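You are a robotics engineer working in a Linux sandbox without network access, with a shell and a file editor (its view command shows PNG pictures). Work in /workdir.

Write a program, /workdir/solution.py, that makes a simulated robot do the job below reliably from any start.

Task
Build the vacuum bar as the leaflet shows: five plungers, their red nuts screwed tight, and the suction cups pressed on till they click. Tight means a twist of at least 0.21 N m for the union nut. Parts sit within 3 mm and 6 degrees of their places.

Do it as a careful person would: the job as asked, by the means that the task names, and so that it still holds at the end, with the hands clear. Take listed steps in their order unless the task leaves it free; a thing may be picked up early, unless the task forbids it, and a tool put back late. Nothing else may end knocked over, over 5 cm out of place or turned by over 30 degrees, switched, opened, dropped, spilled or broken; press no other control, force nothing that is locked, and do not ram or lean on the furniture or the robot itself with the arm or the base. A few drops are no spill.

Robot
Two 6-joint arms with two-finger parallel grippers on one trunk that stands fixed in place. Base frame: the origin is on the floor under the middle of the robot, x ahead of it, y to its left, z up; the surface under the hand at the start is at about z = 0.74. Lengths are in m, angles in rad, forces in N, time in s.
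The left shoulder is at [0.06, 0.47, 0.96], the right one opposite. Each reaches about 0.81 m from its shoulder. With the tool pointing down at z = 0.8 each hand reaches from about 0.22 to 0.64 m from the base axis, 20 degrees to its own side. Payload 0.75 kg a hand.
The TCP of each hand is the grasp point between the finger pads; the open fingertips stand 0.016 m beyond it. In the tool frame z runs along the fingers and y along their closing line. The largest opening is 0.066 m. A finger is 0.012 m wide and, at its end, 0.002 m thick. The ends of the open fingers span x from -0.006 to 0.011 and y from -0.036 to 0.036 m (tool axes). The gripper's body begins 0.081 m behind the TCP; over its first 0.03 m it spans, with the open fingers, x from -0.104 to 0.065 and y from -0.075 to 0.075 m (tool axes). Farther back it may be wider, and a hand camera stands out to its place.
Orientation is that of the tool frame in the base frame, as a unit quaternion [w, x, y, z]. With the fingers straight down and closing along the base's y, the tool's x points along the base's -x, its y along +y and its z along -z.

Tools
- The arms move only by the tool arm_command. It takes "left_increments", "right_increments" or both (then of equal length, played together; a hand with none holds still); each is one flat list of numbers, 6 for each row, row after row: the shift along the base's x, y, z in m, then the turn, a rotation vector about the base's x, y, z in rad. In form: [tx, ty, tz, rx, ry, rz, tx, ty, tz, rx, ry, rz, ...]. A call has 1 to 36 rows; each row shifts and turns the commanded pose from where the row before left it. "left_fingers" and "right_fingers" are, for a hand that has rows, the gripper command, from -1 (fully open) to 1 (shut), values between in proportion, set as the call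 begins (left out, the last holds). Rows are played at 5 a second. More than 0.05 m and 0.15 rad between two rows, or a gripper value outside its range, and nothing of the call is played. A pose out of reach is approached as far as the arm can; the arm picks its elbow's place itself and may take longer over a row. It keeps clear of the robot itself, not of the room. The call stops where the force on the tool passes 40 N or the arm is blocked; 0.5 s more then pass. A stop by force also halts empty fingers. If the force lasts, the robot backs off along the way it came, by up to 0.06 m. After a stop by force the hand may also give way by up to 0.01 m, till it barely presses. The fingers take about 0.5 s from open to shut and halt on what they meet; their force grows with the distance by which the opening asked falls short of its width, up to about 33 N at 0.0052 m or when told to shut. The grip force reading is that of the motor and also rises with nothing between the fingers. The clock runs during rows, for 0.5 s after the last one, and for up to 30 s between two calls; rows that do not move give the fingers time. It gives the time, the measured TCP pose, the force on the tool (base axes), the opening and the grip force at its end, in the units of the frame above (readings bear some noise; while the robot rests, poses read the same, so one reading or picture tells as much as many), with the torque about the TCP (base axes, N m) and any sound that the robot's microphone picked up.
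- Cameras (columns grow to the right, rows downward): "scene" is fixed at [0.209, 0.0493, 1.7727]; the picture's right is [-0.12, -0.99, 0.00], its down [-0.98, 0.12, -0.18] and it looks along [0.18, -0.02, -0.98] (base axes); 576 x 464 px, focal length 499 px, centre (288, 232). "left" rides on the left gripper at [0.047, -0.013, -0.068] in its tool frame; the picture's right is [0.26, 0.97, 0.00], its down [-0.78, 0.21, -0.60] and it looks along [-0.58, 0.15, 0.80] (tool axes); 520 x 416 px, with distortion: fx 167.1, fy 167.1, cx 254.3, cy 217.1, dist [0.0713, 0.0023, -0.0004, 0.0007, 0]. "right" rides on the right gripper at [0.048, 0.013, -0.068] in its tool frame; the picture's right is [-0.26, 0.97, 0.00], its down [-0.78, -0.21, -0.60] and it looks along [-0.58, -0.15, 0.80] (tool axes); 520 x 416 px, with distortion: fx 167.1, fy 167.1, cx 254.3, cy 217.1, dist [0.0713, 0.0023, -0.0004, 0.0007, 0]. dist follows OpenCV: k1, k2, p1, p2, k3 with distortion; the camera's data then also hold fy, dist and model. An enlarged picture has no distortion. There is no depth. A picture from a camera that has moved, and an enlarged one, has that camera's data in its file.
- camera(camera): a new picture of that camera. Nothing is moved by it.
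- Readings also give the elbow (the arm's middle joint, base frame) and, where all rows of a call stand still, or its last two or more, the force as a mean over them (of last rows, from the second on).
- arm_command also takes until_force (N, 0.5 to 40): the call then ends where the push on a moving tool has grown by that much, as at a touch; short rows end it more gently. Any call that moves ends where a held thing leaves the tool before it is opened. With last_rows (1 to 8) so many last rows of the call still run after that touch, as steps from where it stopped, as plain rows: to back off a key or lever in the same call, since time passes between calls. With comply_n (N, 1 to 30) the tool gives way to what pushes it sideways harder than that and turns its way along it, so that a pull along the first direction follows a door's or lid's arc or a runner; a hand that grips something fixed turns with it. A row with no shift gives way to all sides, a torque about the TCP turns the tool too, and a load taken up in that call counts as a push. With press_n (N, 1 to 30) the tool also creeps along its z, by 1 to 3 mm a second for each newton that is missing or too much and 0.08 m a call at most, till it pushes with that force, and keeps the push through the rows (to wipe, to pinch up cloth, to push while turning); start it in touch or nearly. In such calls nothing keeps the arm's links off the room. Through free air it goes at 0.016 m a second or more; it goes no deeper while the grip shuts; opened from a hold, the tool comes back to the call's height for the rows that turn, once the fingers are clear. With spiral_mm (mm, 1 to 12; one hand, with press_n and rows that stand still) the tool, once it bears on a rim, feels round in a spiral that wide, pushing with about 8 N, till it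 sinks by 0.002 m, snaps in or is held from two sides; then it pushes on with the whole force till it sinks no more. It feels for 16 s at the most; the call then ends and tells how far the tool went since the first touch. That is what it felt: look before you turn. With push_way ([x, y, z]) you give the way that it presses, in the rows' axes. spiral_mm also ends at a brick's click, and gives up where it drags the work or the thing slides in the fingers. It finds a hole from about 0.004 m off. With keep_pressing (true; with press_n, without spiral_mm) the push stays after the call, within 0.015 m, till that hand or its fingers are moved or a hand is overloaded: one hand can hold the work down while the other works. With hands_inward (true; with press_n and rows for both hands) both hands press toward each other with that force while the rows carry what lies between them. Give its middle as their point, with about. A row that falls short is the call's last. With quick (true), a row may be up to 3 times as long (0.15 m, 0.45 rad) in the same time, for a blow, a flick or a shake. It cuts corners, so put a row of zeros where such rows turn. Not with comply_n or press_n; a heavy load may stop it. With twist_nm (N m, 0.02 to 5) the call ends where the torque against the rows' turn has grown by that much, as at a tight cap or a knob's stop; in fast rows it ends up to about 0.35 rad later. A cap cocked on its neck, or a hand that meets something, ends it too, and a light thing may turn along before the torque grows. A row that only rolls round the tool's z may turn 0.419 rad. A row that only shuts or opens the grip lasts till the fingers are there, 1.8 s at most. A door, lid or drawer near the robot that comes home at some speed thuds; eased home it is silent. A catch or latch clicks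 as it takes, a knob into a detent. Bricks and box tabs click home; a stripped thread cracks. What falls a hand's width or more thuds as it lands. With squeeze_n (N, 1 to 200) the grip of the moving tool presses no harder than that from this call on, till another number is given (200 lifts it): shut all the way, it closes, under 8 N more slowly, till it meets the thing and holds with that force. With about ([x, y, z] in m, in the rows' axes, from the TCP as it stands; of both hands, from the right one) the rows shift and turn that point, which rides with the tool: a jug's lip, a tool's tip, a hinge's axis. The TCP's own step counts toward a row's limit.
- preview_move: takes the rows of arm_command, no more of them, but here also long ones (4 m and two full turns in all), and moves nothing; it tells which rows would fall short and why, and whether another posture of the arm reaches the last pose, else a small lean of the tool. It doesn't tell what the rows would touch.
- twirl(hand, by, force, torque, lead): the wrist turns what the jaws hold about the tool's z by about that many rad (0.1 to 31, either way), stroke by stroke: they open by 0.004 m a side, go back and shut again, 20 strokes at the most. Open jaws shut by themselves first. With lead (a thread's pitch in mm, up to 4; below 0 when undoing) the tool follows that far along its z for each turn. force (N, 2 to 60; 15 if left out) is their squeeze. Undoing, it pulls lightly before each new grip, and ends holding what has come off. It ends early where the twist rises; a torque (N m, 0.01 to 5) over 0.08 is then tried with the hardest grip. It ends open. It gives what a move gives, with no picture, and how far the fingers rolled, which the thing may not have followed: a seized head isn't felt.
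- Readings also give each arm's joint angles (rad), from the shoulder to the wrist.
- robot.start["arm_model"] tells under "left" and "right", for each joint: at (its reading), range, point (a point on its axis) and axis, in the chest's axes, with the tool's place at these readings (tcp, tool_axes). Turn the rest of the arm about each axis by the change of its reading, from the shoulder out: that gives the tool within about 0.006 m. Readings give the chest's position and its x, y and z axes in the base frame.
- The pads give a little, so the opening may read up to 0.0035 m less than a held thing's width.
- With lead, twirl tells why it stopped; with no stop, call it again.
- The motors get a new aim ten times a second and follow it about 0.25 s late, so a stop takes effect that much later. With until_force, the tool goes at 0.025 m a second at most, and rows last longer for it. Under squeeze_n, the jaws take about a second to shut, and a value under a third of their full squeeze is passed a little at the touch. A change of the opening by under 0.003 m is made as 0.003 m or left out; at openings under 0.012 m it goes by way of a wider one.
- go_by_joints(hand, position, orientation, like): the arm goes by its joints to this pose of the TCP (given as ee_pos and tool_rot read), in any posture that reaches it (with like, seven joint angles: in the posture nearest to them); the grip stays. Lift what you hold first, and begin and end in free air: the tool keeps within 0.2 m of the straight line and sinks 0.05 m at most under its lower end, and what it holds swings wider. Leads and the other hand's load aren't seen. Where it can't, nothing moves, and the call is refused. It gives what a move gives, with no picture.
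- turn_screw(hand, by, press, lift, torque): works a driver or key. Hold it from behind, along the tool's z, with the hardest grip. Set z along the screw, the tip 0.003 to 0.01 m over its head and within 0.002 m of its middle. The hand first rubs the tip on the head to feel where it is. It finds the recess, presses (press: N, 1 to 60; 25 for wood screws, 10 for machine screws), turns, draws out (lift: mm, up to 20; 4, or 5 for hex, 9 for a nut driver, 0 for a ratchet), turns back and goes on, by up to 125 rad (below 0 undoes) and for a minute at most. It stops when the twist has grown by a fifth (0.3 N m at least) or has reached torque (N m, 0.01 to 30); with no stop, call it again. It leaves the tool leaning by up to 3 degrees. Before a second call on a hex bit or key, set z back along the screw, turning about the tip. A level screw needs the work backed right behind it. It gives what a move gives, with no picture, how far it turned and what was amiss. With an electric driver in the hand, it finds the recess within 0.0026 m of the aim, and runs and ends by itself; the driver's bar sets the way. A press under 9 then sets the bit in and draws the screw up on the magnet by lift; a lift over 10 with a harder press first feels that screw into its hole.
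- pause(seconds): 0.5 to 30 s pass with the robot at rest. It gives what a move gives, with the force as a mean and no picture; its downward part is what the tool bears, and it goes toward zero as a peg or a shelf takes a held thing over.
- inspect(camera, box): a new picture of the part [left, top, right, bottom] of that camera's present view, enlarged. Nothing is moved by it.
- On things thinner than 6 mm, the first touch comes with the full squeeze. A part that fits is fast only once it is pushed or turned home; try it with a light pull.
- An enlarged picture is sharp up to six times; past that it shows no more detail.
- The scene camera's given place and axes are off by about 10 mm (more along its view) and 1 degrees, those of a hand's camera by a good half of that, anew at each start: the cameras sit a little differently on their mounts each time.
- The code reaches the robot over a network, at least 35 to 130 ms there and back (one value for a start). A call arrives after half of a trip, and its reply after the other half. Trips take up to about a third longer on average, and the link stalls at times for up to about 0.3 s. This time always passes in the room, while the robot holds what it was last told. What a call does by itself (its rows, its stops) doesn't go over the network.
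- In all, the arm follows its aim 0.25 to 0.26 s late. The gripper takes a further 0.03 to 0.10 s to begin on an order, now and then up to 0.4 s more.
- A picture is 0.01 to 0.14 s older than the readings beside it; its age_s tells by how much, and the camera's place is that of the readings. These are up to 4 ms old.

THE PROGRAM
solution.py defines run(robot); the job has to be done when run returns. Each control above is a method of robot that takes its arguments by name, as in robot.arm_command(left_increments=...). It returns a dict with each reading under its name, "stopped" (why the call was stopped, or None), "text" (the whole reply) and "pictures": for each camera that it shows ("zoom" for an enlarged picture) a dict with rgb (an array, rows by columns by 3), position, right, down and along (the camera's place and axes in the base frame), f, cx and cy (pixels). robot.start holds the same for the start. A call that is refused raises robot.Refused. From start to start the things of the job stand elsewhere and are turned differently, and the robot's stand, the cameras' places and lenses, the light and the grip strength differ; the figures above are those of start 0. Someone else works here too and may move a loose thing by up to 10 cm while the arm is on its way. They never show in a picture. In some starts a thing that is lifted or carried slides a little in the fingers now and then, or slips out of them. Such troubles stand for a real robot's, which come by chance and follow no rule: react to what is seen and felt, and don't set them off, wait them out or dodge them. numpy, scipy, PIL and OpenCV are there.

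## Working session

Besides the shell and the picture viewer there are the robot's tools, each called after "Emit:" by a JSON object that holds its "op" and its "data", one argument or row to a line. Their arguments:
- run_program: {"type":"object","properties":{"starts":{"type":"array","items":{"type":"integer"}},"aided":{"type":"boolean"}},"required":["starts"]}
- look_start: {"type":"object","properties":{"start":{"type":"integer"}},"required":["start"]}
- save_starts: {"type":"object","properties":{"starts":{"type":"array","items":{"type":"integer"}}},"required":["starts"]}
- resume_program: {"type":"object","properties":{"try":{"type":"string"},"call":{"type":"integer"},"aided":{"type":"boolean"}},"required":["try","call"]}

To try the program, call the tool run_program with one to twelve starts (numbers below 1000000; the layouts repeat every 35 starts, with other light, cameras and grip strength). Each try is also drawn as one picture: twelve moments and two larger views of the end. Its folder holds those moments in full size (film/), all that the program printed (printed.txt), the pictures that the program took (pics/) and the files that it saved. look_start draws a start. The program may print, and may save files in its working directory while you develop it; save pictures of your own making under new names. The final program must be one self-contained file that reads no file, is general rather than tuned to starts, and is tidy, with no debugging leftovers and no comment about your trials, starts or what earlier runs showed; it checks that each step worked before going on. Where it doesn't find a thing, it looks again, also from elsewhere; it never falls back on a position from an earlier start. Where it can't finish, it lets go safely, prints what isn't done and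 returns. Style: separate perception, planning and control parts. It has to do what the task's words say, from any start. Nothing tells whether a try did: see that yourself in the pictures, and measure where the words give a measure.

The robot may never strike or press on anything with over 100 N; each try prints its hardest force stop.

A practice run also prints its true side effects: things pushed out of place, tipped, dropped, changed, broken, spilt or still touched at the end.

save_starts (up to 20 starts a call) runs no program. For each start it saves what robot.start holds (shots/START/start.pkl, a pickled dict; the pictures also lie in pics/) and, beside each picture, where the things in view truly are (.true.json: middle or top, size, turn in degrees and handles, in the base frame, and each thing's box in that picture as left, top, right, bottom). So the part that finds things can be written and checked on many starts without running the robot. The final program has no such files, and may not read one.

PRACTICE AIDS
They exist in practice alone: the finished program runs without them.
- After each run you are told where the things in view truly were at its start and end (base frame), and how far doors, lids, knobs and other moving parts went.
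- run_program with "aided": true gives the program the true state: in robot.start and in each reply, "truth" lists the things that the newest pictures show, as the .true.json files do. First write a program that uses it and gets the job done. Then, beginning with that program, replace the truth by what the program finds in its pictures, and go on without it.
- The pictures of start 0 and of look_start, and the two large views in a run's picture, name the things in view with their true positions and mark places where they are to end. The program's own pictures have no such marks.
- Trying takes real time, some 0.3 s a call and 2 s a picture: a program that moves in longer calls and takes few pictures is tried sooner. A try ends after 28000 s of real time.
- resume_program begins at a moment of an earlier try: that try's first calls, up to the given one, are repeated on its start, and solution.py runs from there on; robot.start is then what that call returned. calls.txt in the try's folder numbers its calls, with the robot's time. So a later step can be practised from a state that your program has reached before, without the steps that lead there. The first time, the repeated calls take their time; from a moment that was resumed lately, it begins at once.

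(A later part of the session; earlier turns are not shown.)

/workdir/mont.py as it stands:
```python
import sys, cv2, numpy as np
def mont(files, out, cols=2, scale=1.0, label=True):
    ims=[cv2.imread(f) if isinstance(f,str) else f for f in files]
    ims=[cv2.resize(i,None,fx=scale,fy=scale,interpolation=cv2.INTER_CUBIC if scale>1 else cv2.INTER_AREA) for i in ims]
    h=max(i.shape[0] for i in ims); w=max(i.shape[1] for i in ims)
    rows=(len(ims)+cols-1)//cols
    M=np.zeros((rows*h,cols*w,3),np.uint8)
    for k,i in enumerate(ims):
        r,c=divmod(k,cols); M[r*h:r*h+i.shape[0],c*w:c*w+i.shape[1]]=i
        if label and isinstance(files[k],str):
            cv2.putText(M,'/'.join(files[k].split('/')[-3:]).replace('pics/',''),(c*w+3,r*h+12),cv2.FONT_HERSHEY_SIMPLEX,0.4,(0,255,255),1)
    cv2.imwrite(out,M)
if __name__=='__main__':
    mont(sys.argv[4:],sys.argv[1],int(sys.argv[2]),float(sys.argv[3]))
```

```bash
cd /workdir && cat src/p_skills.py src/z_job.py
```

```text
# ======================================================================
# Control: the skills of one hand
# ======================================================================

class Worker:
    """One hand with its camera. Each skill checks its outcome, and raises Mishap if it failed."""
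    FREE_TURN = 18.4  # radians: a little less than a nut turns before it bears on its seat
    ON_THREAD = NUT.home + 9 * MM  # a nut above this level is caught on the plunger
    SNUG, FIRM, TIGHT = 0.15, 0.27, 0.38  # N m as read, which includes the joint's friction
    CUP_SQUEEZE = 12  # newtons, which leave a cup nearly round

    def __init__(self, robot, world, planner, name):
        self.world, self.planner, self.name = world, planner, name
        self.hand = Hand(robot, world, name)
        self.eye = Eye(robot, world, self.hand)
        self.side = self.hand.arm.side
        self.parked = False

    # ---- getting about

    def travel(self, goal, down=True, **options):
        """Goes up, across, and then, unless told not to, down to a pose."""
        hand, start = self.hand, self.hand.pose
        self.parked = False
        step = start.step_to(goal)
        if down and length(step[:2]) < 0.02 and length(step[3:]) < 0.1:
            hand.move(goal, **options)
            return
        route = self.planner.route(self.name, start, goal, hand.held)
        path = hand.line(start, hand.arm.pose(route[0])) + list(route[1:])
        hand.play(path + hand.line(hand.arm.pose(route[-1]), goal) * down, rest=1, **options)

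    def rise(self):
        self.travel(self.hand.pose, down=False)

    def park(self):
        if not self.parked:
            self.travel(Pose([0.3, self.side * 0.52, 1.05], pointing(0, 0.2)))
            self.parked = True

    def view_pose(self, x, y, azimuth, tilt, distance):
        """The pose that points at a spot of the table; y and the azimuth count toward the hand's own side."""
        R = pointing(self.side * azimuth * DEG, tilt * DEG)
        return self.hand.arm.within_reach(Pose([x, self.side * y, TABLE_Z] - distance * R[:, 2], R))

    # ---- taking and setting down

    def confirm(self, part):
        """Measures a loose part if it should show, and forgets it if it isn't there."""
        if self.eye.shows(part) and not self.eye.sight(part):
            self.world.loose.remove(part)
            raise Mishap(f"a {part.shape.name} isn't where it was")

    def seize(self, thing):
        """Shuts the fingers on a thing that is between them."""
        hand, shape = self.hand, thing.shape
        hand.grip(0, rest=6 if shape is CUP else 3, squeeze_n=self.CUP_SQUEEZE if shape is CUP else 200)
        if not -10 * MM < hand.gap - shape.grip_width < 2 * MM:
            self.world.unsettle(thing, 10 * MM)
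            raise Mishap(f"the fingers missed a {shape.name}")

    def pick(self, part, lean):
        world, hand, shape = self.world, self.hand, part.shape

        def goal(height=0.0):
            pose = hold_pose(grasp_of(shape, lean), world.body(part), closing)
            return above_table(pose, world.table_z).shifted(height * UP)

        closing = self.planner.closing(self.name, part, lean)
        self.travel(goal(), down=False, gap=shape.grip_width + FINGER_ROOM)
        self.eye.scan()
        self.confirm(part)
        closing = self.planner.closing(self.name, part, lean)
        self.travel(goal(16 * MM))
        self.confirm(part)
        hand.settle(goal(), 2 * MM)
        self.seize(part)
        hand.held = world.body(part).seen_from(hand.pose)
        world.loose.remove(part)
        self.rise()
        self.check_held()

    def holding(self):
        return self.hand.held is not None and self.hand.gap > self.hand.held.shape.grip_width / 2

    def check_grip(self):
        if not self.holding():
            raise Mishap(f"a {self.hand.held.shape.name} slipped out")

    def check_held(self):
        self.check_grip()
        self.eye.sight_held()

    def release(self):
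        """Takes the load off the arm, and opens the fingers."""
        hand = self.hand
        hand.relax()
        hand.grip(min(hand.gap + FINGER_ROOM + 2 * MM, MAX_GAP), squeeze_n=200)
        hand.held = None

    def set_down(self, rest):
        """Leaves the held part on the table as a given body."""
        hand = self.hand

        def goal(height):
            return above_table(hold_pose(hand.held, rest, closing), self.world.table_z).shifted(height * UP)

        closing = self.planner.closing(self.name, rest, lean_of(hand.held))
        self.travel(goal(15 * MM))
        self.check_held()
        hand.move(goal(-1.5 * MM), 4 * MM, push=0)
        left = hand.held.placed_by(hand.pose)
        self.release()
        part = self.world.add_part(Body(rest.shape, np.r_[left.foot[:2], rest.foot[2]], rest.axis), 3 * MM)
        self.rise()
        self.confirm(part)

    # ---- fitting

    def level(self, stack):
        """How high the held part's foot is above the bar."""
        return self.hand.pose.out(self.hand.held.foot)[2] - self.world.body(stack).foot[2]

    def fitting_pose(self, stack, closing, level):
        """The pose that has the held part on a stack's axis, its foot at a level."""
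        held = self.hand.held
        return hold_pose(held, self.world.body(stack.bearing(held.shape, level)), closing)

    def line_up(self, stack, goal):
        """Brings the held part down to just above a stack, correcting by what the camera sees. False if it is off."""
        top, seen = stack.shape.height, False
        for height in (13 * MM, 4 * MM):
            self.hand.move(goal(top + height), 0.01)
            self.check_grip()
            seen |= self.eye.sight_both(stack)
        if not seen:
            raise Mishap("lost sight of the socket")
        return self.hand.miss(goal(top), self.hand.held.foot) < 2.5 * MM

    def fit(self, stack):
        """Puts the held part on a stack."""
        fitting = stack.bearing(self.hand.held.shape)
        for _ in range(2):
            closing = self.planner.closing(self.name, fitting, lean_of(self.hand.held))
            goal = functools.partial(self.fitting_pose, stack, closing)
            self.travel(goal(stack.shape.height + 45 * MM))
            self.check_grip()
            if self.eye.sight_both(stack):
                break
            self.eye.scan()
        else:
            raise Mishap("the bar isn't where it was")
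        lower = {PLUNGER: self.lower_plunger, NUT: self.lower_nut, CUP: self.lower_cup}[fitting.shape]
        for _ in range(6):
            if self.line_up(stack, goal):
                entered = lower(fitting, goal)
                self.world.unsettle(stack, 1 * MM)
                if entered:
                    self.leave(fitting)
                    return
        raise Mishap(f"a {fitting.shape.name} wouldn't go on")

    def leave(self, fitting):
        """Lets go of a part on its stack, and looks how it sits."""
        self.check_grip()
        self.release()
        fitting.stack.parts.append(fitting)
        self.check_top(fitting.stack)
        self.rise()

    def lower_plunger(self, fitting, goal):
        stack = fitting.stack
        self.hand.move(goal(SOCKET.height - 8 * MM), 3 * MM, push=0)
        if self.level(stack) > SOCKET.height - 4 * MM:
            return False
        self.hand.move(goal(PLUNGER.home), 5 * MM, push=1)
        return self.level(stack) < PLUNGER.home + 5 * MM

    def lower_nut(self, fitting, goal):
        """Passes the plunger's tip, centres the nut once more for the sleeve, and goes on down to the thread."""
        hand, stack, top = self.hand, fitting.stack, fitting.stack.shape.height
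        hand.move(goal(top - 13 * MM), 5 * MM, push=0)
        if self.level(stack) > top - 10.5 * MM:
            return False
        self.eye.sight_both(stack)
        hand.move(goal(top - 26 * MM), 3 * MM, push=0)
        if self.level(stack) > top - 22 * MM:
            return False
        fitting.level = NUT.home + 4.5 * MM
        hand.move(goal(fitting.level), 6 * MM, push=0)
        return self.level(stack) < fitting.level + 4 * MM

    def lower_cup(self, fitting, goal):
        top = fitting.stack.shape.height
        self.hand.move(goal(top - 6 * MM), 2 * MM, push=0)
        return self.level(fitting.stack) < top - 1.8 * MM and self.press_cup(fitting, goal)

    def press_cup(self, fitting, goal):
        """Pushes straight down, harder step by step, till the cup snaps home."""
        hand = self.hand
        hand.grip(0, rest=2, squeeze_n=200)
        for force in range(6, 28, 3):
            hand.move(goal(CUP.home), push=force)
            if hand.heard("snap", "click"):
                fitting.fast = True
                return True
        hand.relax()
        hand.grip(0, squeeze_n=self.CUP_SQUEEZE)
        return False

    def sight_top(self, stack):
        """Looks at the part that tops a stack, and notes whether it is home. False if it isn't seen."""
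        top = stack.parts[-1]
        if top.shape is PLUNGER:
            top.fast = self.eye.sight(stack)
            return top.fast
        if not self.eye.sight_top(stack, self.ON_THREAD if top.turned else PLUNGER.height):
            return False
        if top.shape is CUP:
            top.fast = top.level < CUP.home + (3 if top.fast else 1.5) * MM
        return True

    def check_top(self, stack):
        """Makes sure of the part that tops a stack. If the stack shows without it, it is struck out."""
        for again in (False, True):
            if again:
                self.hand.move(self.hand.pose.shifted(45 * MM * UP))
                self.eye.scan()
            if self.sight_top(stack):
                return
        top = stack.parts.pop()
        if top.turned or top.fast or not self.eye.sight(stack):
            stack.parts.append(top)
        raise Mishap(f"a {top.shape.name} isn't seen on its socket")

    def refit(self, fitting, lean):
        """Takes hold of a part that hasn't gone home on its stack, and fits it again."""
        hand, stack, shape = self.hand, fitting.stack, fitting.shape

        def goal(height=0.0):
            return hold_pose(grasp_of(shape, lean), self.world.body(fitting), closing).shifted(height * UP)

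        closing = self.planner.closing(self.name, fitting, lean)
        self.travel(goal(20 * MM), gap=shape.grip_width + FINGER_ROOM)
        self.check_top(stack)
        if not fitting.fast and (shape is not NUT or fitting.level > self.ON_THREAD):
            hand.settle(goal(), 1.5 * MM)
            self.seize(fitting)
            hand.held = self.world.body(stack.parts.pop()).seen_from(hand.pose)
            if shape is CUP and self.press_cup(fitting, functools.partial(self.fitting_pose, stack, closing)):
                self.leave(fitting)
            else:
                self.fit(stack)

    # ---- screwing

    def tighten(self, nut, grasp, closings):
        """Screws a nut down, stroke by stroke, till it is tight."""
        hand, stack, gap = self.hand, nut.stack, NUT.grip_width + FINGER_ROOM - 2 * MM
        first, last = closings[0], closings[-1]

        def goal(closing):
            return hold_pose(grasp, self.world.body(nut), closing)

        self.travel(goal(first).shifted(12 * MM * UP), gap=gap)
        twists = []  # those felt since the nut bears on its seat
        while not nut.fast:
            self.check_top(stack)
            if nut.level > self.ON_THREAD or nut.turned > 2 * self.FREE_TURN:
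                nut.turned = 0.0
                raise Mishap("a nut doesn't go down its thread")
            hand.settle(goal(first), 1.5 * MM)
            self.seize(nut)
            nut.fast = self.stroke(nut, first - last, twists, abs(lean_of(grasp)) < DEG)
            hand.relax()
            hand.grip(gap)
            self.world.unsettle(stack, 2 * MM)
            self.check_top(stack)
            if not nut.fast:
                closing = (first + last) / 2 + wrap(azimuth_of(hand.pose.R[:, 1]) - (first + last) / 2)
                hand.settle(goal(closing), 2.5 * MM)
                self.turn(nut, closing - first, abs(lean_of(grasp)) < DEG)
        nut.level = NUT.home
        self.rise()

    def turn(self, nut, angle, upright, gripping=False):
        """Turns the hand clockwise about a nut. False if the twist stopped it."""
        if upright:
            return self.hand.roll(angle, **({"twist_nm": 0.4} if gripping and angle > 0.5 else {}))
        return self.hand.swivel(self.world.body(nut).foot, angle, push=0 if gripping else None)

    def stroke(self, nut, arc, twists, upright):
        """Turns the gripped nut by up to an arc: briskly while it is free, then step by step. True once it is tight."""
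        while arc > 0.03:
            small = (0.07 if twists else 0.3) if upright else 0.15
            step = min(max(self.FREE_TURN - nut.turned, small), arc)
            if not self.turn(nut, step, upright, gripping=True):
                nut.turned = self.FREE_TURN
                return False
            arc, nut.turned = arc - step, nut.turned + step
            twists.append(self.hand.twist)
            if nut.turned < self.FREE_TURN or np.mean(twists[-3:]) < self.SNUG:
                twists.clear()
            if self.tight(twists) if upright else nut.turned > 20.8 or len(twists) > 1 and np.mean(twists[-2:]) > 0.5:
                return True
        return False

    def tight(self, twists):
        """Whether the twist has got high enough, or stays as high as the fingers can make it."""
        return (len(twists) > 1 and np.mean(twists[-2:]) > self.TIGHT
                or len(twists) > 11 and np.mean(twists[-10:]) > self.FIRM)

    # ---- after a mishap

    def get_clear(self):
        """Lets go of anything that is fixed, and lifts the hand."""
        if not self.holding():
            self.hand.held = None
            if self.hand.gap < NUT.grip_width + 3 * MM and not self.parked:
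                self.release()
        if not self.parked:
            self.rise()

    def look_on(self, stack):
        """Looks whether a lost part has fallen on a stack."""
        if stack.wanted and self.eye.shows(stack):
            stack.parts.append(stack.bearing(stack.wanted))
            if not self.sight_top(stack):
                stack.parts.pop()


# ======================================================================
# The job
# ======================================================================

class Job:
    """Follows the leaflet: all plungers, then all nuts, then all cups."""
    # (x, y, azimuth, tilt, distance) for either hand: the first ones for the survey, the others for searching
    VIEWS = [(0.53, 0.1, 0, 25, 0.32), (0.36, 0.1, -30, 10, 0.25), (0.62, 0.12, -35, 30, 0.27),
             (0.6, 0.33, -60, 25, 0.25), (0.38, 0.35, 30, 10, 0.25)]
    SEARCH_VIEWS = [(0.55, 0.5, 0, 10, 0.24), (0.42, 0.5, -70, 15, 0.24), (0.28, 0.28, -50, 0, 0.24),
                    (0.45, 0.25, 60, 0, 0.24), (0.3, 0.0, -90, 15, 0.24), (0.5, -0.05, -50, 35, 0.26),
                    (0.68, 0.25, -20, 30, 0.26), (0.5, 0.42, 80, 10, 0.24)]
    MISHAPS_ALLOWED = 30

    def __init__(self, robot):
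        self.world = World({name: Arm(robot.start, name) for name in HANDS})
        self.planner = Planner(self.world)
        self.workers = {name: Worker(robot, self.world, self.planner, name) for name in HANDS}
        self.target = None  # the stack that the last part was meant for
        self.mishaps = 0

    def use(self, name):
        """The worker of that name, with the other one out of its way."""
        for worker in self.workers.values():
            if worker.name != name:
                worker.park()
        return self.workers[name]

    def survey(self):
        for name in HANDS:
            worker = self.use(name)
            for number, view in enumerate(self.VIEWS):
                worker.travel(worker.view_pose(*view))
                if number == 0:
                    worker.eye.calibrate()
                worker.eye.scan()

    def search(self, found):
        """Looks from one place after another, the nearest first, till a test is passed."""
        for worker in sorted(self.workers.values(), key=lambda worker: worker.parked):
            views = [worker.view_pose(*view) for view in self.VIEWS + self.SEARCH_VIEWS]
            if not worker.parked and not found():
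                worker.eye.scan()
            while views and not found():
                self.use(worker.name)
                worker.travel(views.pop(np.argmin([length(view.p - worker.hand.pose.p) for view in views])))
                worker.eye.scan()
        return found()

    def step(self):
        """Does the next thing that is to be done. False if nothing is left."""
        world = self.world
        if not self.search(lambda: world.bar_sure) and not world.bar_known:
            raise Unfinished("the bar isn't to be seen")
        for stack in world.stacks:
            if stack.parts and not stack.parts[-1].fast:
                self.secure(stack.parts[-1])
                return True
        for shape in ORDER:
            stacks = [stack for stack in world.stacks if stack.wanted is shape]
            if stacks:
                self.carry(shape, stacks)
                return True
        return False

    def secure(self, fitting):
        """Brings home a part that is on its stack."""
        if fitting.shape is NUT and fitting.level < Worker.ON_THREAD:
            name, grasp, closings = self.planner.strokes(fitting)
            self.use(name).tighten(fitting, grasp, closings)
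        else:
            name, lean = self.planner.regrasp(fitting)
            self.use(name).refit(fitting, lean)

    def carry(self, shape, stacks):
        if not self.search(lambda: not self.world.missing(shape)) and not self.world.parts(shape):
            raise Unfinished(f"a {shape.name} isn't to be seen")
        bare = not any(stack.parts for stack in self.world.stacks)
        name, lean, part, target = bare and self.planner.early_move() or self.planner.next_move(shape, stacks)
        worker = self.use(name)
        worker.pick(part, lean)
        if isinstance(target, Fitting):
            self.target = target
            worker.fit(target.stack)
        else:
            worker.set_down(target)
        self.target = None

    def recover(self):
        """Gets both hands clear and empty."""
        for worker in self.workers.values():
            worker.get_clear()
            if worker.hand.held:
                worker.set_down(self.planner.nearest_rest(worker.name, worker.hand.held))
            elif self.target and self.target.stack.wanted is self.target.shape and not worker.parked:
                worker.look_on(self.target.stack)
        self.target, self.world.bar_sure = None, False

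    def build(self):
        self.survey()
        troubled = False
        while True:
            try:
                if troubled:
                    self.recover()
                troubled = False
                if not self.step():
                    return
                self.planner.unrest /= 2
            except Mishap as mishap:
                print("Going on after:", mishap)
                troubled = True
                self.mishaps += 1
                self.planner.unrest += 1
                if self.mishaps > self.MISHAPS_ALLOWED:
                    raise Unfinished(mishap)

    def finish(self):
        self.recover()
        for worker in self.workers.values():
            worker.park()


def run(robot):
    job = Job(robot)
    try:
        job.build()
    except Unfinished as reason:
        print("Not done:", reason)
    job.finish()
```

```bash
cd /workdir && cat harness.py w.py rep.py snap.py rec2.py; ps aux | grep python | head; cat tmp/rec_a.txt tmp/rec_b.txt | tail -20; df -h . | tail -1; du -sh runs
```

```text
# ---------------- development harness ----------------
import pickle, time, traceback, os, sys
np.set_printoptions(precision=1, suppress=True, linewidth=220, formatter={'float': lambda v: '%.1f' % v})
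_LOG = open('out.txt', 'w')
CALLS = [0]
def log(*a):
    _LOG.write('[%d] ' % CALLS[0] + ' '.join(('%.2f' % v if isinstance(v, float) else str(v)) for v in a) + '\n'); _LOG.flush()
class Spy:
    def __init__(s, robot):
        s.robot = robot; s.start = robot.start; s.Refused = robot.Refused; s.f = open('log.pkl', 'wb'); s.truth = robot.start.get('truth')
        pickle.dump(('start', {}, robot.start), s.f)
    def __getattr__(s, name):
        if name.startswith('__'): raise AttributeError(name)
        def call(**kw):
            r = getattr(s.robot, name)(**kw); CALLS[0] += 1
            q = dict(r); q['pictures'] = {c: {k: v for k, v in p.items() if k != 'rgb'} for c, p in r.get('pictures', {}).items()}
            pickle.dump((name, kw, q), s.f); s.f.flush()
            if r.get('truth'): s.truth = r['truth']
            return r
        return call
def overlay(view, bodies, hidden=None, size=300, text=''):
    px = [Outline(view, b, hidden).pixels for b in bodies]; A = np.vstack(px)
    if not len(A): return
    c = (A.min(0) + A.max(0)) / 2; r = (A.max(0) - A.min(0)).max() * 0.65 + 8
    s = size / 2 / r; M = np.array([[-s, 0, size / 2 + s * c[0]], [0, -s, size / 2 + s * c[1]]])
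    im = cv2.warpAffine((255 * (view.rgb[..., ::-1] / 255.) ** 0.75).astype(np.uint8), M, (size, size), flags=cv2.INTER_CUBIC)
    for p in -A * s + M[:, 2]: cv2.circle(im, tuple(np.round(p * 16).astype(int)), 10, (255, 0, 255), -1, cv2.LINE_AA, 4)
    cv2.putText(im, text, (2, 12), 0, 0.42, (0, 255, 255), 1, cv2.LINE_AA)
    return im
_locate = locate
_N = [0]
def locate(view, guesses, reach, depth_spread, lean_spread=0.0, hidden=None, **kw):
    fit = _locate(view, guesses, reach, depth_spread, lean_spread, hidden, **kw)
    if fit is not None and view.f > 200:
        _N[0] += 1
        im = overlay(view, [fit.body], hidden, text='%d %s %.2f %.2f' % (CALLS[0], fit.body.shape.name, fit.score, fit.share))
        if im is not None: cv2.imwrite('fit_%04d_%04d.jpg' % (CALLS[0], _N[0]), im)
    return fit
def show(hand, tag='', goal=None):
    r = hand.reply; P = hand.pose
    e = '' if goal is None else 'miss %s %s' % (P.step_to(goal)[:3] * 1000, P.step_to(goal)[3:] / DEG)
    log(tag, hand.name[0], 'p', P.p * 1000, e, 'F', hand.reading('contact_force'), 'Tz %.2f' % (hand.reading('wrist_torque') @ P.R[:, 2]), 'gap %.1f' % (hand.gap * 1000), 'gf', r[hand.name + '_finger_force'], r['stopped'] or '', *[k + '=' + str(v) for k, v in r.items() if not k.startswith(('left_', 'right_', 'chest', 'pictures', 'text', 'stopped', 'truth', 'left joints', 'right joints', 'arm_model'))])
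class _Keep(pickle.Pickler):
    def persistent_id(s, o):
        if isinstance(o, Spy): return 'robot'
        if isinstance(o, Shape): return o.name
    def reducer_override(s, o):
        if isinstance(o, type) and globals().get(o.__name__) is o and o.__module__ == __name__: return (eval, ('__import__("builtins").SOL[%r]' % o.__name__,))
        return NotImplemented
def checkpoint(obj, tag):
    with open('state_%d.pkl' % CALLS[0], 'wb') as f: _Keep(f).dump((CALLS[0], obj))
    log('CHECKPOINT', tag)
def restore(path, robot):
    import builtins; builtins.SOL = globals()
    u = pickle.Unpickler(open(path, 'rb'))
    class U(pickle.Unpickler):
        def persistent_load(s, k): return robot if k == 'robot' else {x.name: x for x in (PLUNGER, NUT, CUP, SOCKET)}[k]
    CALLS[0], obj = U(open(path, 'rb')).load()
    return obj
def guarded(f):
    def run(robot):
        try: f(Spy(robot))
        except Exception: log('CRASH', traceback.format_exc()); print('crash')
    return run
# ---------------- logging wrapper ----------------
def _fmt(v):
    if isinstance(v, Part): return 'Part(%s)' % v.shape.name
    if isinstance(v, Fitting): return 'Fit(%s,%d,%.1f)' % (v.shape.name, v.stack.number, v.level * 1000)
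    if isinstance(v, Stack): return 'Stack(%d,%d)' % (v.number, len(v.parts))
    if isinstance(v, Body): return 'Body(%s,%s,%s)' % (v.shape.name, v.foot * 1000, (v.axis / DEG).round(1))
    if isinstance(v, Shape): return v.name
    if isinstance(v, Pose): return 'Pose(%s)' % (v.p * 1000)
    if isinstance(v, (float, np.floating)): return '%.4g' % v
    if isinstance(v, (tuple, list)): return '(' + ','.join(_fmt(x) for x in v[:6]) + ')'
    if isinstance(v, np.ndarray): return 'arr%s' % (v.shape,) if v.size > 6 else str(v.round(3).tolist())
    if callable(v) or isinstance(v, (View, Fit)): return '.'
    return str(v)
DEPTH = [0]
def trace(cls, name, before=True, after=None):
    f = getattr(cls, name)
    @functools.wraps(f)
    def g(self, *a, **k):
        who = getattr(self, 'name', None) or getattr(getattr(self, 'hand', None), 'name', ' ')
        head = ' ' * DEPTH[0] + who[0] + '.' + name + _fmt(a)
        if before: log(head); DEPTH[0] += 1
        try: r = f(self, *a, **k)
        finally:
            if before: DEPTH[0] -= 1
        if not before or r is not None or after: log(head if not before else ' ' * DEPTH[0] + name, '->', _fmt(r), after(self, r, *a) if after else '')
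        return r
    setattr(cls, name, g)
for _n in [n for n in vars(Worker) if n[0] != '_' and callable(getattr(Worker, n)) and n not in ('view_pose', 'holding', 'level', 'travel', 'rise', 'confirm', 'check_held', 'check_grip', 'tight', 'fitting_pose', 'turn', 'check_top', 'sight_top', 'seize', 'release', 'leave', 'park')]: trace(Worker, _n)
for _n in ('next_move', 'early_move', 'strokes', 'regrasp'): trace(Planner, _n, False)
trace(Job, 'recover', False)
def _held(s, r, *a):
    h = s.hand.held
    return 'pinch %s axis %s' % ((h.point(h.shape.grip_height) - PINCH) * 1000, np.array([lean_of(h), h.axis[1]]) / DEG) + ' ' + SCORE[0] if h else ''
def _world(s, r, *a):
    w = s.world
    return '%s bar %s %s off %s tz %.1f' % (''.join(p.shape.name[0] for p in w.loose), w.state[w.bar] * [1000, 1000, 1 / DEG], w.bar_sure, w.offsets(s.hand.name) / DEG, w.table_z * 1000)
trace(Eye, 'sight_held', False, _held)
trace(Eye, 'scan', False, _world)
trace(Eye, 'calibrate', False, lambda s, r: s.world.state[s.world.slots[s.hand.name][12:15]] * 1000)
trace(Eye, 'adopt', False, lambda s, r, *a: _fmt(s.world.body(s.world.loose[-1])) + ' %.2f' % a[0].score)
trace(Eye, 'sight_top', False, lambda s, r, st, *a: '%s tilt %.1f %s bar %s' % (_fmt(st.parts[-1]), st.parts[-1].tilt / DEG, ' '.join(SCORE[2::-1]), s.world.state[s.world.bar] * [1000, 1000, 1 / DEG]))
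_believable = Eye.believable
SCORE = ['']
def believable(self, fit, *a):
    SCORE[:] = ['%.2f/%.2f' % (fit.score, fit.share) if fit else 'nofit'] + SCORE[:2]
    return _believable(self, fit, *a)
Eye.believable = believable
_sight = Eye.sight
def sight(self, thing, *a, **k):
    b = self.world.body(thing).foot - self.hand.pose.out(PINCH)
    r = _sight(self, thing, *a, **k)
    log(' ' * DEPTH[0] + 'sight', _fmt(thing), r, SCORE[0], 'rel', (self.world.body(thing).foot - self.hand.pose.out(PINCH)) * 1000, 'chg', (self.world.body(thing).foot - self.hand.pose.out(PINCH) - b) * 1000)
    return r
Eye.sight = sight
_play = Hand.play
GOAL = [None]
def play(self, path, *a, **k):
    GOAL[0] = self.arm.pose(path[-1])
    return _play(self, path, *a, **k)
Hand.play = play
_command = Hand.command
def command(self, rows, gap=None, **o):
    _command(self, rows, gap, **o); r = self.reply; P = self.pose
    e = '' if GOAL[0] is None else 'e %s' % ((P.out(PINCH) - GOAL[0].out(PINCH)) @ about_z(self.angles[0]) * 1000); GOAL[0] = None
    log(' ' * DEPTH[0] + '.', self.name[0], 't%.0f n%d' % (r['t'], len(rows)), 'p', P.out(PINCH) * 1000, e, 'az %.0f' % (azimuth_of(P.R[:, 1]) / DEG), 'F', self.reading('contact_force'), 'T %.2f gap %.1f' % (self.twist, self.gap * 1000), r['stopped'] or '', r.get('heard') or '', 'REACH' if 'out of reach' in r['text'] else '', ' '.join('%s=%s' % kv for kv in o.items()))
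Hand.command = command
_step = Job.step
def step(self):
    checkpoint(self, 't %.0f %s' % (max(w.hand.reply['t'] for w in self.workers.values()), [len(s.parts) for s in self.world.stacks]))
    return _step(self)
Job.step = step
_print = print
SAID = []
def print(*a):
    log('PRINT', *a); SAID.append(' '.join(map(str, a)))
    if SAID[-1].startswith('Going') and SAID.count(SAID[-1]) > 5: raise RuntimeError('stuck')
    if not SAID[-1].startswith('Going'): _print(*a)
_run = run
RESUME = None
def _go(robot):
    if RESUME:
        job = restore(RESUME, robot)
        Job.survey = lambda self: None
        Job.__new__ = lambda cls, *a: job
        Job.__init__ = lambda self, *a: None
    _run(robot)
    log('END'); _print(len(SAID), 'mishaps')
run = guarded(_go)
# replay(run, srcdir) -> namespace; Fake robot that serves logged replies (pictures are re-cut if the zoom box differs)
import sys, glob, pickle, os, numpy as np, cv2
np.set_printoptions(precision=1, suppress=True, linewidth=220)
class Stop(Exception): pass
def source(srcdir='src'):
    G = {'__name__': 'sol'}
    exec(compile(''.join(open(f).read() for f in sorted(glob.glob('/workdir/' + srcdir + '/[a-z]_*.py'))), 'sol', 'exec'), G); return G
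def logof(run):
    L = []; f = open(f'/workdir/runs/{run}/log.pkl', 'rb')
    while True:
        try: L.append(pickle.load(f))
        except EOFError: break
    files = sorted([p for p in glob.glob(f'/workdir/runs/{run}/pics/*.png') if not os.path.basename(p).startswith('000')], key=lambda p: int(os.path.basename(p).split('_')[0]))
    return L, dict(zip([i for i, l in enumerate(L) if i and l[2].get('pictures')], files))
class Fake:
    class Refused(Exception): pass
    def __init__(s, run, upto=10**6):
        s.L, s.files = logof(run); s.start = s.L[0][2]; s.i = 0; s.upto = upto
    def reply(s, i):
        r = s.L[i][2]
        if r.get('pictures'): r = dict(r); r['pictures'] = {c: dict(p, rgb=cv2.imread(s.files[i])[..., ::-1]) for c, p in r['pictures'].items()}
        return r
    def __getattr__(s, name):
        def call(**kw):
            if s.i + 1 >= min(len(s.L), s.upto): raise Stop
            s.i += 1
            n, k, r = s.L[s.i]
            if n != name or (n == 'inspect' and np.abs(np.subtract(k['box'], kw['box'])).max() > 3): print('DIVERGED', s.i, n, name); raise Stop
            return s.reply(s.i)
        return call
def upto(run, n, srcdir='tmp/src_v4'):
    G = source(srcdir); F = Fake(run, n + 1); job = G['Job'](F); G['print'] = lambda *a: None
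    try: job.build()
    except Stop: pass
    return G, F, job
def truth(F, i, name=None):
    return [t for t in F.L[i][2].get('truth') or [] if name in (None, t['name'])]
# light snapshots of an Eye's situation, independent of the source version
import numpy as np
def snap(eye, kind, args, call):
    w, h = eye.world, eye.hand
    B = lambda b: b and (b.shape.name, b.foot.copy(), b.axis.copy(), b.squash.copy())
    def ref(t):
        if t in w.loose: return ('loose', w.loose.index(t))
        if t in w.stacks: return ('stack', t.number)
        return t if isinstance(t, float) else None
    return dict(kind=kind, call=call, hand=h.name, reply={k: v for k, v in h.reply.items() if k.startswith(h.name)}, held=B(h.held), state=w.state.copy(), cover=w.cover.astype(np.float64).copy(),
                known=w.bar_known, loose=[(p.shape.name, p.slots.copy(), np.array(p.axis)) for p in w.loose], stacks=[[(f.shape.name, f.level, f.turned, f.fast) for f in s.parts] for s in w.stacks], args=[ref(a) for a in args])
def revive(G, F, d, job=None):
    job = job or G['Job'](F); w = job.world; S = {s.name: s for s in G['ORDER']}
    w.state, w.cover, w.bar_known = d['state'].copy(), d['cover'].copy(), d['known']; w.bar_sure = w.bar_known
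    w.loose = [G['Part'](S[n], s, a) for n, s, a in d['loose']]; w.floor_views = []
    for s, parts in zip(w.stacks, d['stacks']):
        s.parts = []
        for n, level, turned, fast in parts:
            s.parts.append(s.bearing(S[n], level)); s.parts[-1].turned, s.parts[-1].fast = turned, fast
    k = job.workers[d['hand']]; k.hand.reply = d['reply']; k.hand.held = d['held'] and G['Body'](S[d['held'][0]], *d['held'][1:])
    args = [w.loose[a[1]] if isinstance(a, tuple) and a[0] == 'loose' else w.stacks[a[1]] if isinstance(a, tuple) else a for a in d['args']]
    return job, k, args
from rep import *
from snap import snap
for run in sys.argv[2:]:
    G = source(sys.argv[1]); F = Fake(run); OUT = []; Eye = G['Eye']; G['print'] = lambda *a: None
    def wrap(kind):
        f = getattr(Eye, kind)
        def g(self, *a, **k):
            d = snap(self, kind, a, F.i); n = F.i
            r = f(self, *a, **k); d['result'] = r; d['pic'] = n + 1 if F.i > n else n; OUT.append(d); return r
        setattr(Eye, kind, g)
    for kind in ('sight', 'sight_held', 'sight_top', 'scan'): wrap(kind)
    try: G['run'](F)
    except Stop: pass
    pickle.dump(OUT, open(f'tmp/snap_{run}.pkl', 'wb')); print(run, F.i, len(F.L), len(OUT), flush=True)
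agent     6636  0.0  0.0   4320  2628 ?        S    04:16   0:00 grep python
017_start5 1037 1038 478
017_start1 737 738 294
017_start7 422 423 154
017_start6 983 984 384
017_start3 1101 1102 429
/dev/vda        252G  6.6G   75G   9% /
5.1G	runs
```

```bash
cd /workdir && cat an_off2.py; cat showpic.py; cat py; head -40 runs/017_start2/out.txt | cut -c1-220
```

```text
import sys
src=open('an_off.py').read().split('def res')[0].replace("st[k,4]>60 and st[k,0]>0 and st[k,1]>0","st[k,4]>80 and st[k,0]>0 and st[k,1]>0 and st[k,0]+st[k,2]<519 and not finger_shadow(arm.mount,.066)(v.ray(st[k,:2]+np.array([[-6,-6],[1,-6],[-6,1],[1,1]])+np.array([[0,0],[1,0],[0,1],[1,1]])*(st[k,2:4]+5))).any()").replace("truth(F,0,name)+truth(F,i,name)","truth(F,i,name) or truth(F,0,name)"); exec(src)
x0=np.r_[np.array(eval(sys.argv[4]))*DEG,np.zeros(12)]
def mk(f,sd):
    def res(x):
        out=[]
        for q,v,px,P in D:
            e=v.project((arm.pose(q+x[:6]+x[12:]*f(q))@arm.mount.nudged(x[6:12])).into(P))-px; out.append(np.clip(e[np.argmin(np.hypot(*e.T))],-60,60))
        return np.r_[np.ravel(out),x[:6]/(5*DEG),x[6:9]/.007,x[9:12]/(.5*DEG),x[12:]/sd]
    return res
for name,f,sd in (('none',lambda q:0*q,1),('sag',arm.load,.02),('scale',lambda q:q,.03),('back',lambda q:np.tanh(arm.load(q)/.05),.02)):
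    res=mk(f,sd); x=x0
    for s in (8,3,1.5): x=least_squares(res,x,loss='cauchy',f_scale=s,x_scale=.01).x
    r=np.abs(res(x)[:-18]); print(name,len(D),x[:6]/DEG,x[6:9]*1000,x[9:12]/DEG,x[12:]*1000,np.percentile(r[r<20],[50,80,95]))
from rep import *
import mont
# showpic.py cols scale run:call ...
ims=[]; cache={}
for a in sys.argv[3:]:
    if ':' in a: run,a=a.split(':')
    if run not in cache: cache[run]=logof(run)[1]
    im=cv2.imread(cache[run][int(a)]); cv2.putText(im,a,(4,22),0,.8,(0,255,255),2); ims.append(im)
mont.mont(ims,'tmp/m.png',int(sys.argv[1]),float(sys.argv[2]))
#!/bin/sh
cd /workdir; OMP_NUM_THREADS=1 PYTHONPATH=/workdir:$PYTHONPATH exec python3 "$@"
[1] . r t3 n13 p [301.6 -522.5 1041.6] e [2.3 -2.0 3.3] az 90 F [4.8 -1.1 2.9] T 0.01 gap 66.0    
[2] . l t6 n8 p [396.7 101.4 1021.1] e [-1.5 0.2 2.6] az 90 F [6.6 -9.4 2.3] T 0.04 gap 66.0    
[3] . l t7 n3 p [396.7 101.2 1021.5]  az 90 F [3.3 -6.6 0.5] T 0.03 gap 20.1    
[6] . l t9 n3 p [397.3 101.7 1022.7]  az 90 F [4.0 -5.6 0.8] T 0.05 gap 66.0    
[8] l.calibrate() -> True [5.0 6.3 3.7]
[9] l.adopt(.) -> None Body(nut,[630.7 -285.5 740.0],[0.0 0.0 57.3]) 0.46
[9] l.adopt(.) -> None Body(nut,[369.8 272.0 740.0],[0.0 0.0 57.3]) 0.52
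[14] l.scan() -> None nn bar [500.0 0.0 90.0] False off [-0.0 -0.0 -0.0 0.0 0.0 0.0] tz 740.0
[15] . l t15 n8 p [322.6 121.2 977.1] e [0.9 0.1 2.7] az 60 F [5.2 -8.8 1.7] T -0.01 gap 66.0    
[16] l.adopt(.) -> None Body(nut,[254.6 -151.0 740.0],[0.0 0.0 57.3]) 0.64
[16] l.adopt(.) -> None Body(nut,[256.0 28.1 740.0],[0.0 0.0 57.3]) 0.68
[16] l.adopt(.) -> None Body(cup,[338.9 -116.6 740.0],[0.0 0.0 57.3]) 0.57
[21] l.scan() -> None nnnnc bar [500.0 0.0 90.0] False off [0.1 0.1 0.2 0.1 -1.1 1.9] tz 740.0
[22] . l t20 n10 p [514.7 194.7 960.2] e [2.4 0.6 -2.4] az 55 F [-0.9 0.9 1.7] T -0.04 gap 66.0    
[27] l.scan() -> None nnnnc bar [514.8 -73.8 99.1] True off [0.1 1.1 0.0 -0.3 -0.7 2.2] tz 740.2
[28] . l t26 n12 p [546.6 420.3 950.1] e [-1.8 1.1 -5.0] az 30 F [-8.8 -0.4 -2.4] T -0.01 gap 66.0    
[32] l.scan() -> None nnnnc bar [514.8 -73.8 99.1] True off [0.1 1.1 0.0 -0.3 -0.7 2.2] tz 740.2
[33] . l t33 n21 p [342.0 326.0 978.7] e [1.1 -1.7 4.3] az 120 F [6.7 -3.9 1.6] T -0.03 gap 66.0    
[37] l.scan() -> None nnnnc bar [516.0 -55.2 99.5] True off [3.0 0.1 2.4 -4.5 -3.0 6.8] tz 738.9
[38] . l t38 n15 p [298.7 519.2 1040.8] e [-1.3 -0.5 2.5] az 90 F [4.6 0.5 2.4] T 0.01 gap 66.0    
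[39] . r t43 n22 p [395.4 -97.3 1011.6] e [1.2 3.1 -6.9] az 90 F [-5.0 -8.1 -2.8] T -0.01 gap 66.0    
[40] . r t45 n3 p [395.6 -96.9 1012.3]  az 90 F [-4.4 -6.0 -0.9] T -0.05 gap 20.5    
[43] . r t47 n3 p [395.9 -96.4 1012.5]  az 90 F [-0.9 -1.9 0.9] T -0.02 gap 66.0    
[45] r.calibrate() -> True [-3.5 2.0 13.1]
[46] r.adopt(.) -> None Body(cup,[518.7 -382.6 738.9],[0.0 0.0 57.3]) 0.72
[46] r.adopt(.) -> None Body(cup,[374.2 -330.3 738.9],[0.0 0.0 57.3]) 0.68
[52] r.adopt(.) -> None Body(plunger,[586.4 233.7 738.9],[0.0 0.0 57.3]) 0.49
[53] r.adopt(.) -> None Body(plunger,[415.7 -13.8 738.9],[0.0 0.0 57.3]) 0.47
[54] r.adopt(.) -> None Body(plunger,[409.0 25.4 738.9],[0.0 0.0 57.3]) 0.57
[54] r.scan() -> None nnnncccppp bar [509.2 -60.8 98.8] True off [0.7 0.2 -0.3 2.2 -1.1 1.8] tz 738.9
[55] . r t54 n8 p [322.4 -118.5 980.0] e [3.0 1.6 5.6] az 119 F [5.7 8.4 0.8] T 0.03 gap 66.0    
[56] r.adopt(.) -> None Body(nut,[263.4 38.3 739.0],[0.0 0.0 57.3]) 0.73
[56] r.adopt(.) -> None Body(nut,[326.5 -240.9 739.0],[0.0 0.0 57.3]) 0.77
[56] r.adopt(.) -> None Body(nut,[260.8 -130.9 739.0],[0.0 0.0 57.3]) 0.80
[56] r.adopt(.) -> None Body(cup,[343.3 -105.5 739.0],[0.0 0.0 57.3]) 0.76
[58] r.adopt(.) -> None Body(plunger,[310.2 135.3 738.9],[0.0 0.0 57.3]) 0.53
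[58] r.scan() -> None nnnncccpppnnncp bar [504.4 -64.9 98.1] True off [1.5 -0.1 0.4 1.4 -0.7 3.7] tz 738.9
[59] . r t58 n10 p [514.2 -199.5 957.9] e [-0.3 -4.5 -4.8] az 125 F [-8.0 -3.4 -0.7] T 0.01 gap 66.0    
[60] r.adopt(.) -> None Body(nut,[649.7 -308.9 738.7],[0.0 0.0 57.3]) 0.72
[65] r.scan() -> None nnnncccpppnnncpn bar [504.6 -64.4 98.1] True off [1.2 0.0 0.4 1.8 -0.8 3.4] tz 738.7
```

```bash
cd /workdir && cat an_off.py; grep -h "PRINT" runs/01[4-7]_start*/out.txt | sed 's/^\[[0-9]*\] //' | sort | uniq -c | sort -rn
```

```text
from rep import *
from scipy.optimize import least_squares
RUN,hand=sys.argv[1:3]; G=source('tmp/src_v4'); globals().update({k:v for k,v in G.items() if k[0]!='_' and k!='run'}); F=Fake(RUN); arm=Arm(F.start,hand); D=[]
for i in range(1,int(sys.argv[3])):
    if F.L[i][0]=='arm_command': q=np.array(F.L[i][2][hand+'_joint angles'])[Arm.JOINTS]*arm.mirror
    if F.L[i][0]!='camera' or F.L[i][1]['camera']!=hand: continue
    v=View(list(F.reply(i)['pictures'].values())[0]); c=Colours(v,white_balance(arm.wide_view))
    for name,m in (('union nut',c.red),('suction cup',c.blue)):
        n,lab,st,cen=cv2.connectedComponentsWithStats(np.uint8(m))
        for k in range(1,n):
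            if st[k,4]>60 and st[k,0]>0 and st[k,1]>0: D.append((q,v,st[k,:2]+(st[k,2:4]-1)/2,np.array([t['centre'] for t in truth(F,0,name)+truth(F,i,name)])))
def res(x):
    out=[]
    for q,v,px,P in D:
        e=v.project((arm.pose(q+x[:6])@arm.mount.nudged(x[6:])).into(P))-px; out.append(e[np.argmin(np.hypot(*e.T))])
    return np.r_[np.ravel(out),x[:6]/(5*DEG),x[6:9]/.007,x[9:]/(.5*DEG)]
x=np.zeros(12)
for s in (30,10,3,1.5): x=least_squares(res,x,loss='cauchy',f_scale=s,x_scale=.01).x
print(len(D),x[:6]/DEG,x[6:9]*1000,x[9:]/DEG,np.median(np.abs(res(x)[:-12])))
     12 PRINT Going on after: a cup wouldn't go on
      7 PRINT Going on after: the bar isn't where it was
      6 PRINT Going on after: no nut can be brought to a free socket
      6 PRINT Going on after: no cup can be brought to a free socket
      6 PRINT Going on after: a plunger isn't where it was
      4 PRINT crash
      3 PRINT Going on after: the right hand has no room for the cup
      2 PRINT Going on after: a cup isn't where it was
      1 PRINT Going on after: a nut isn't where it was
```

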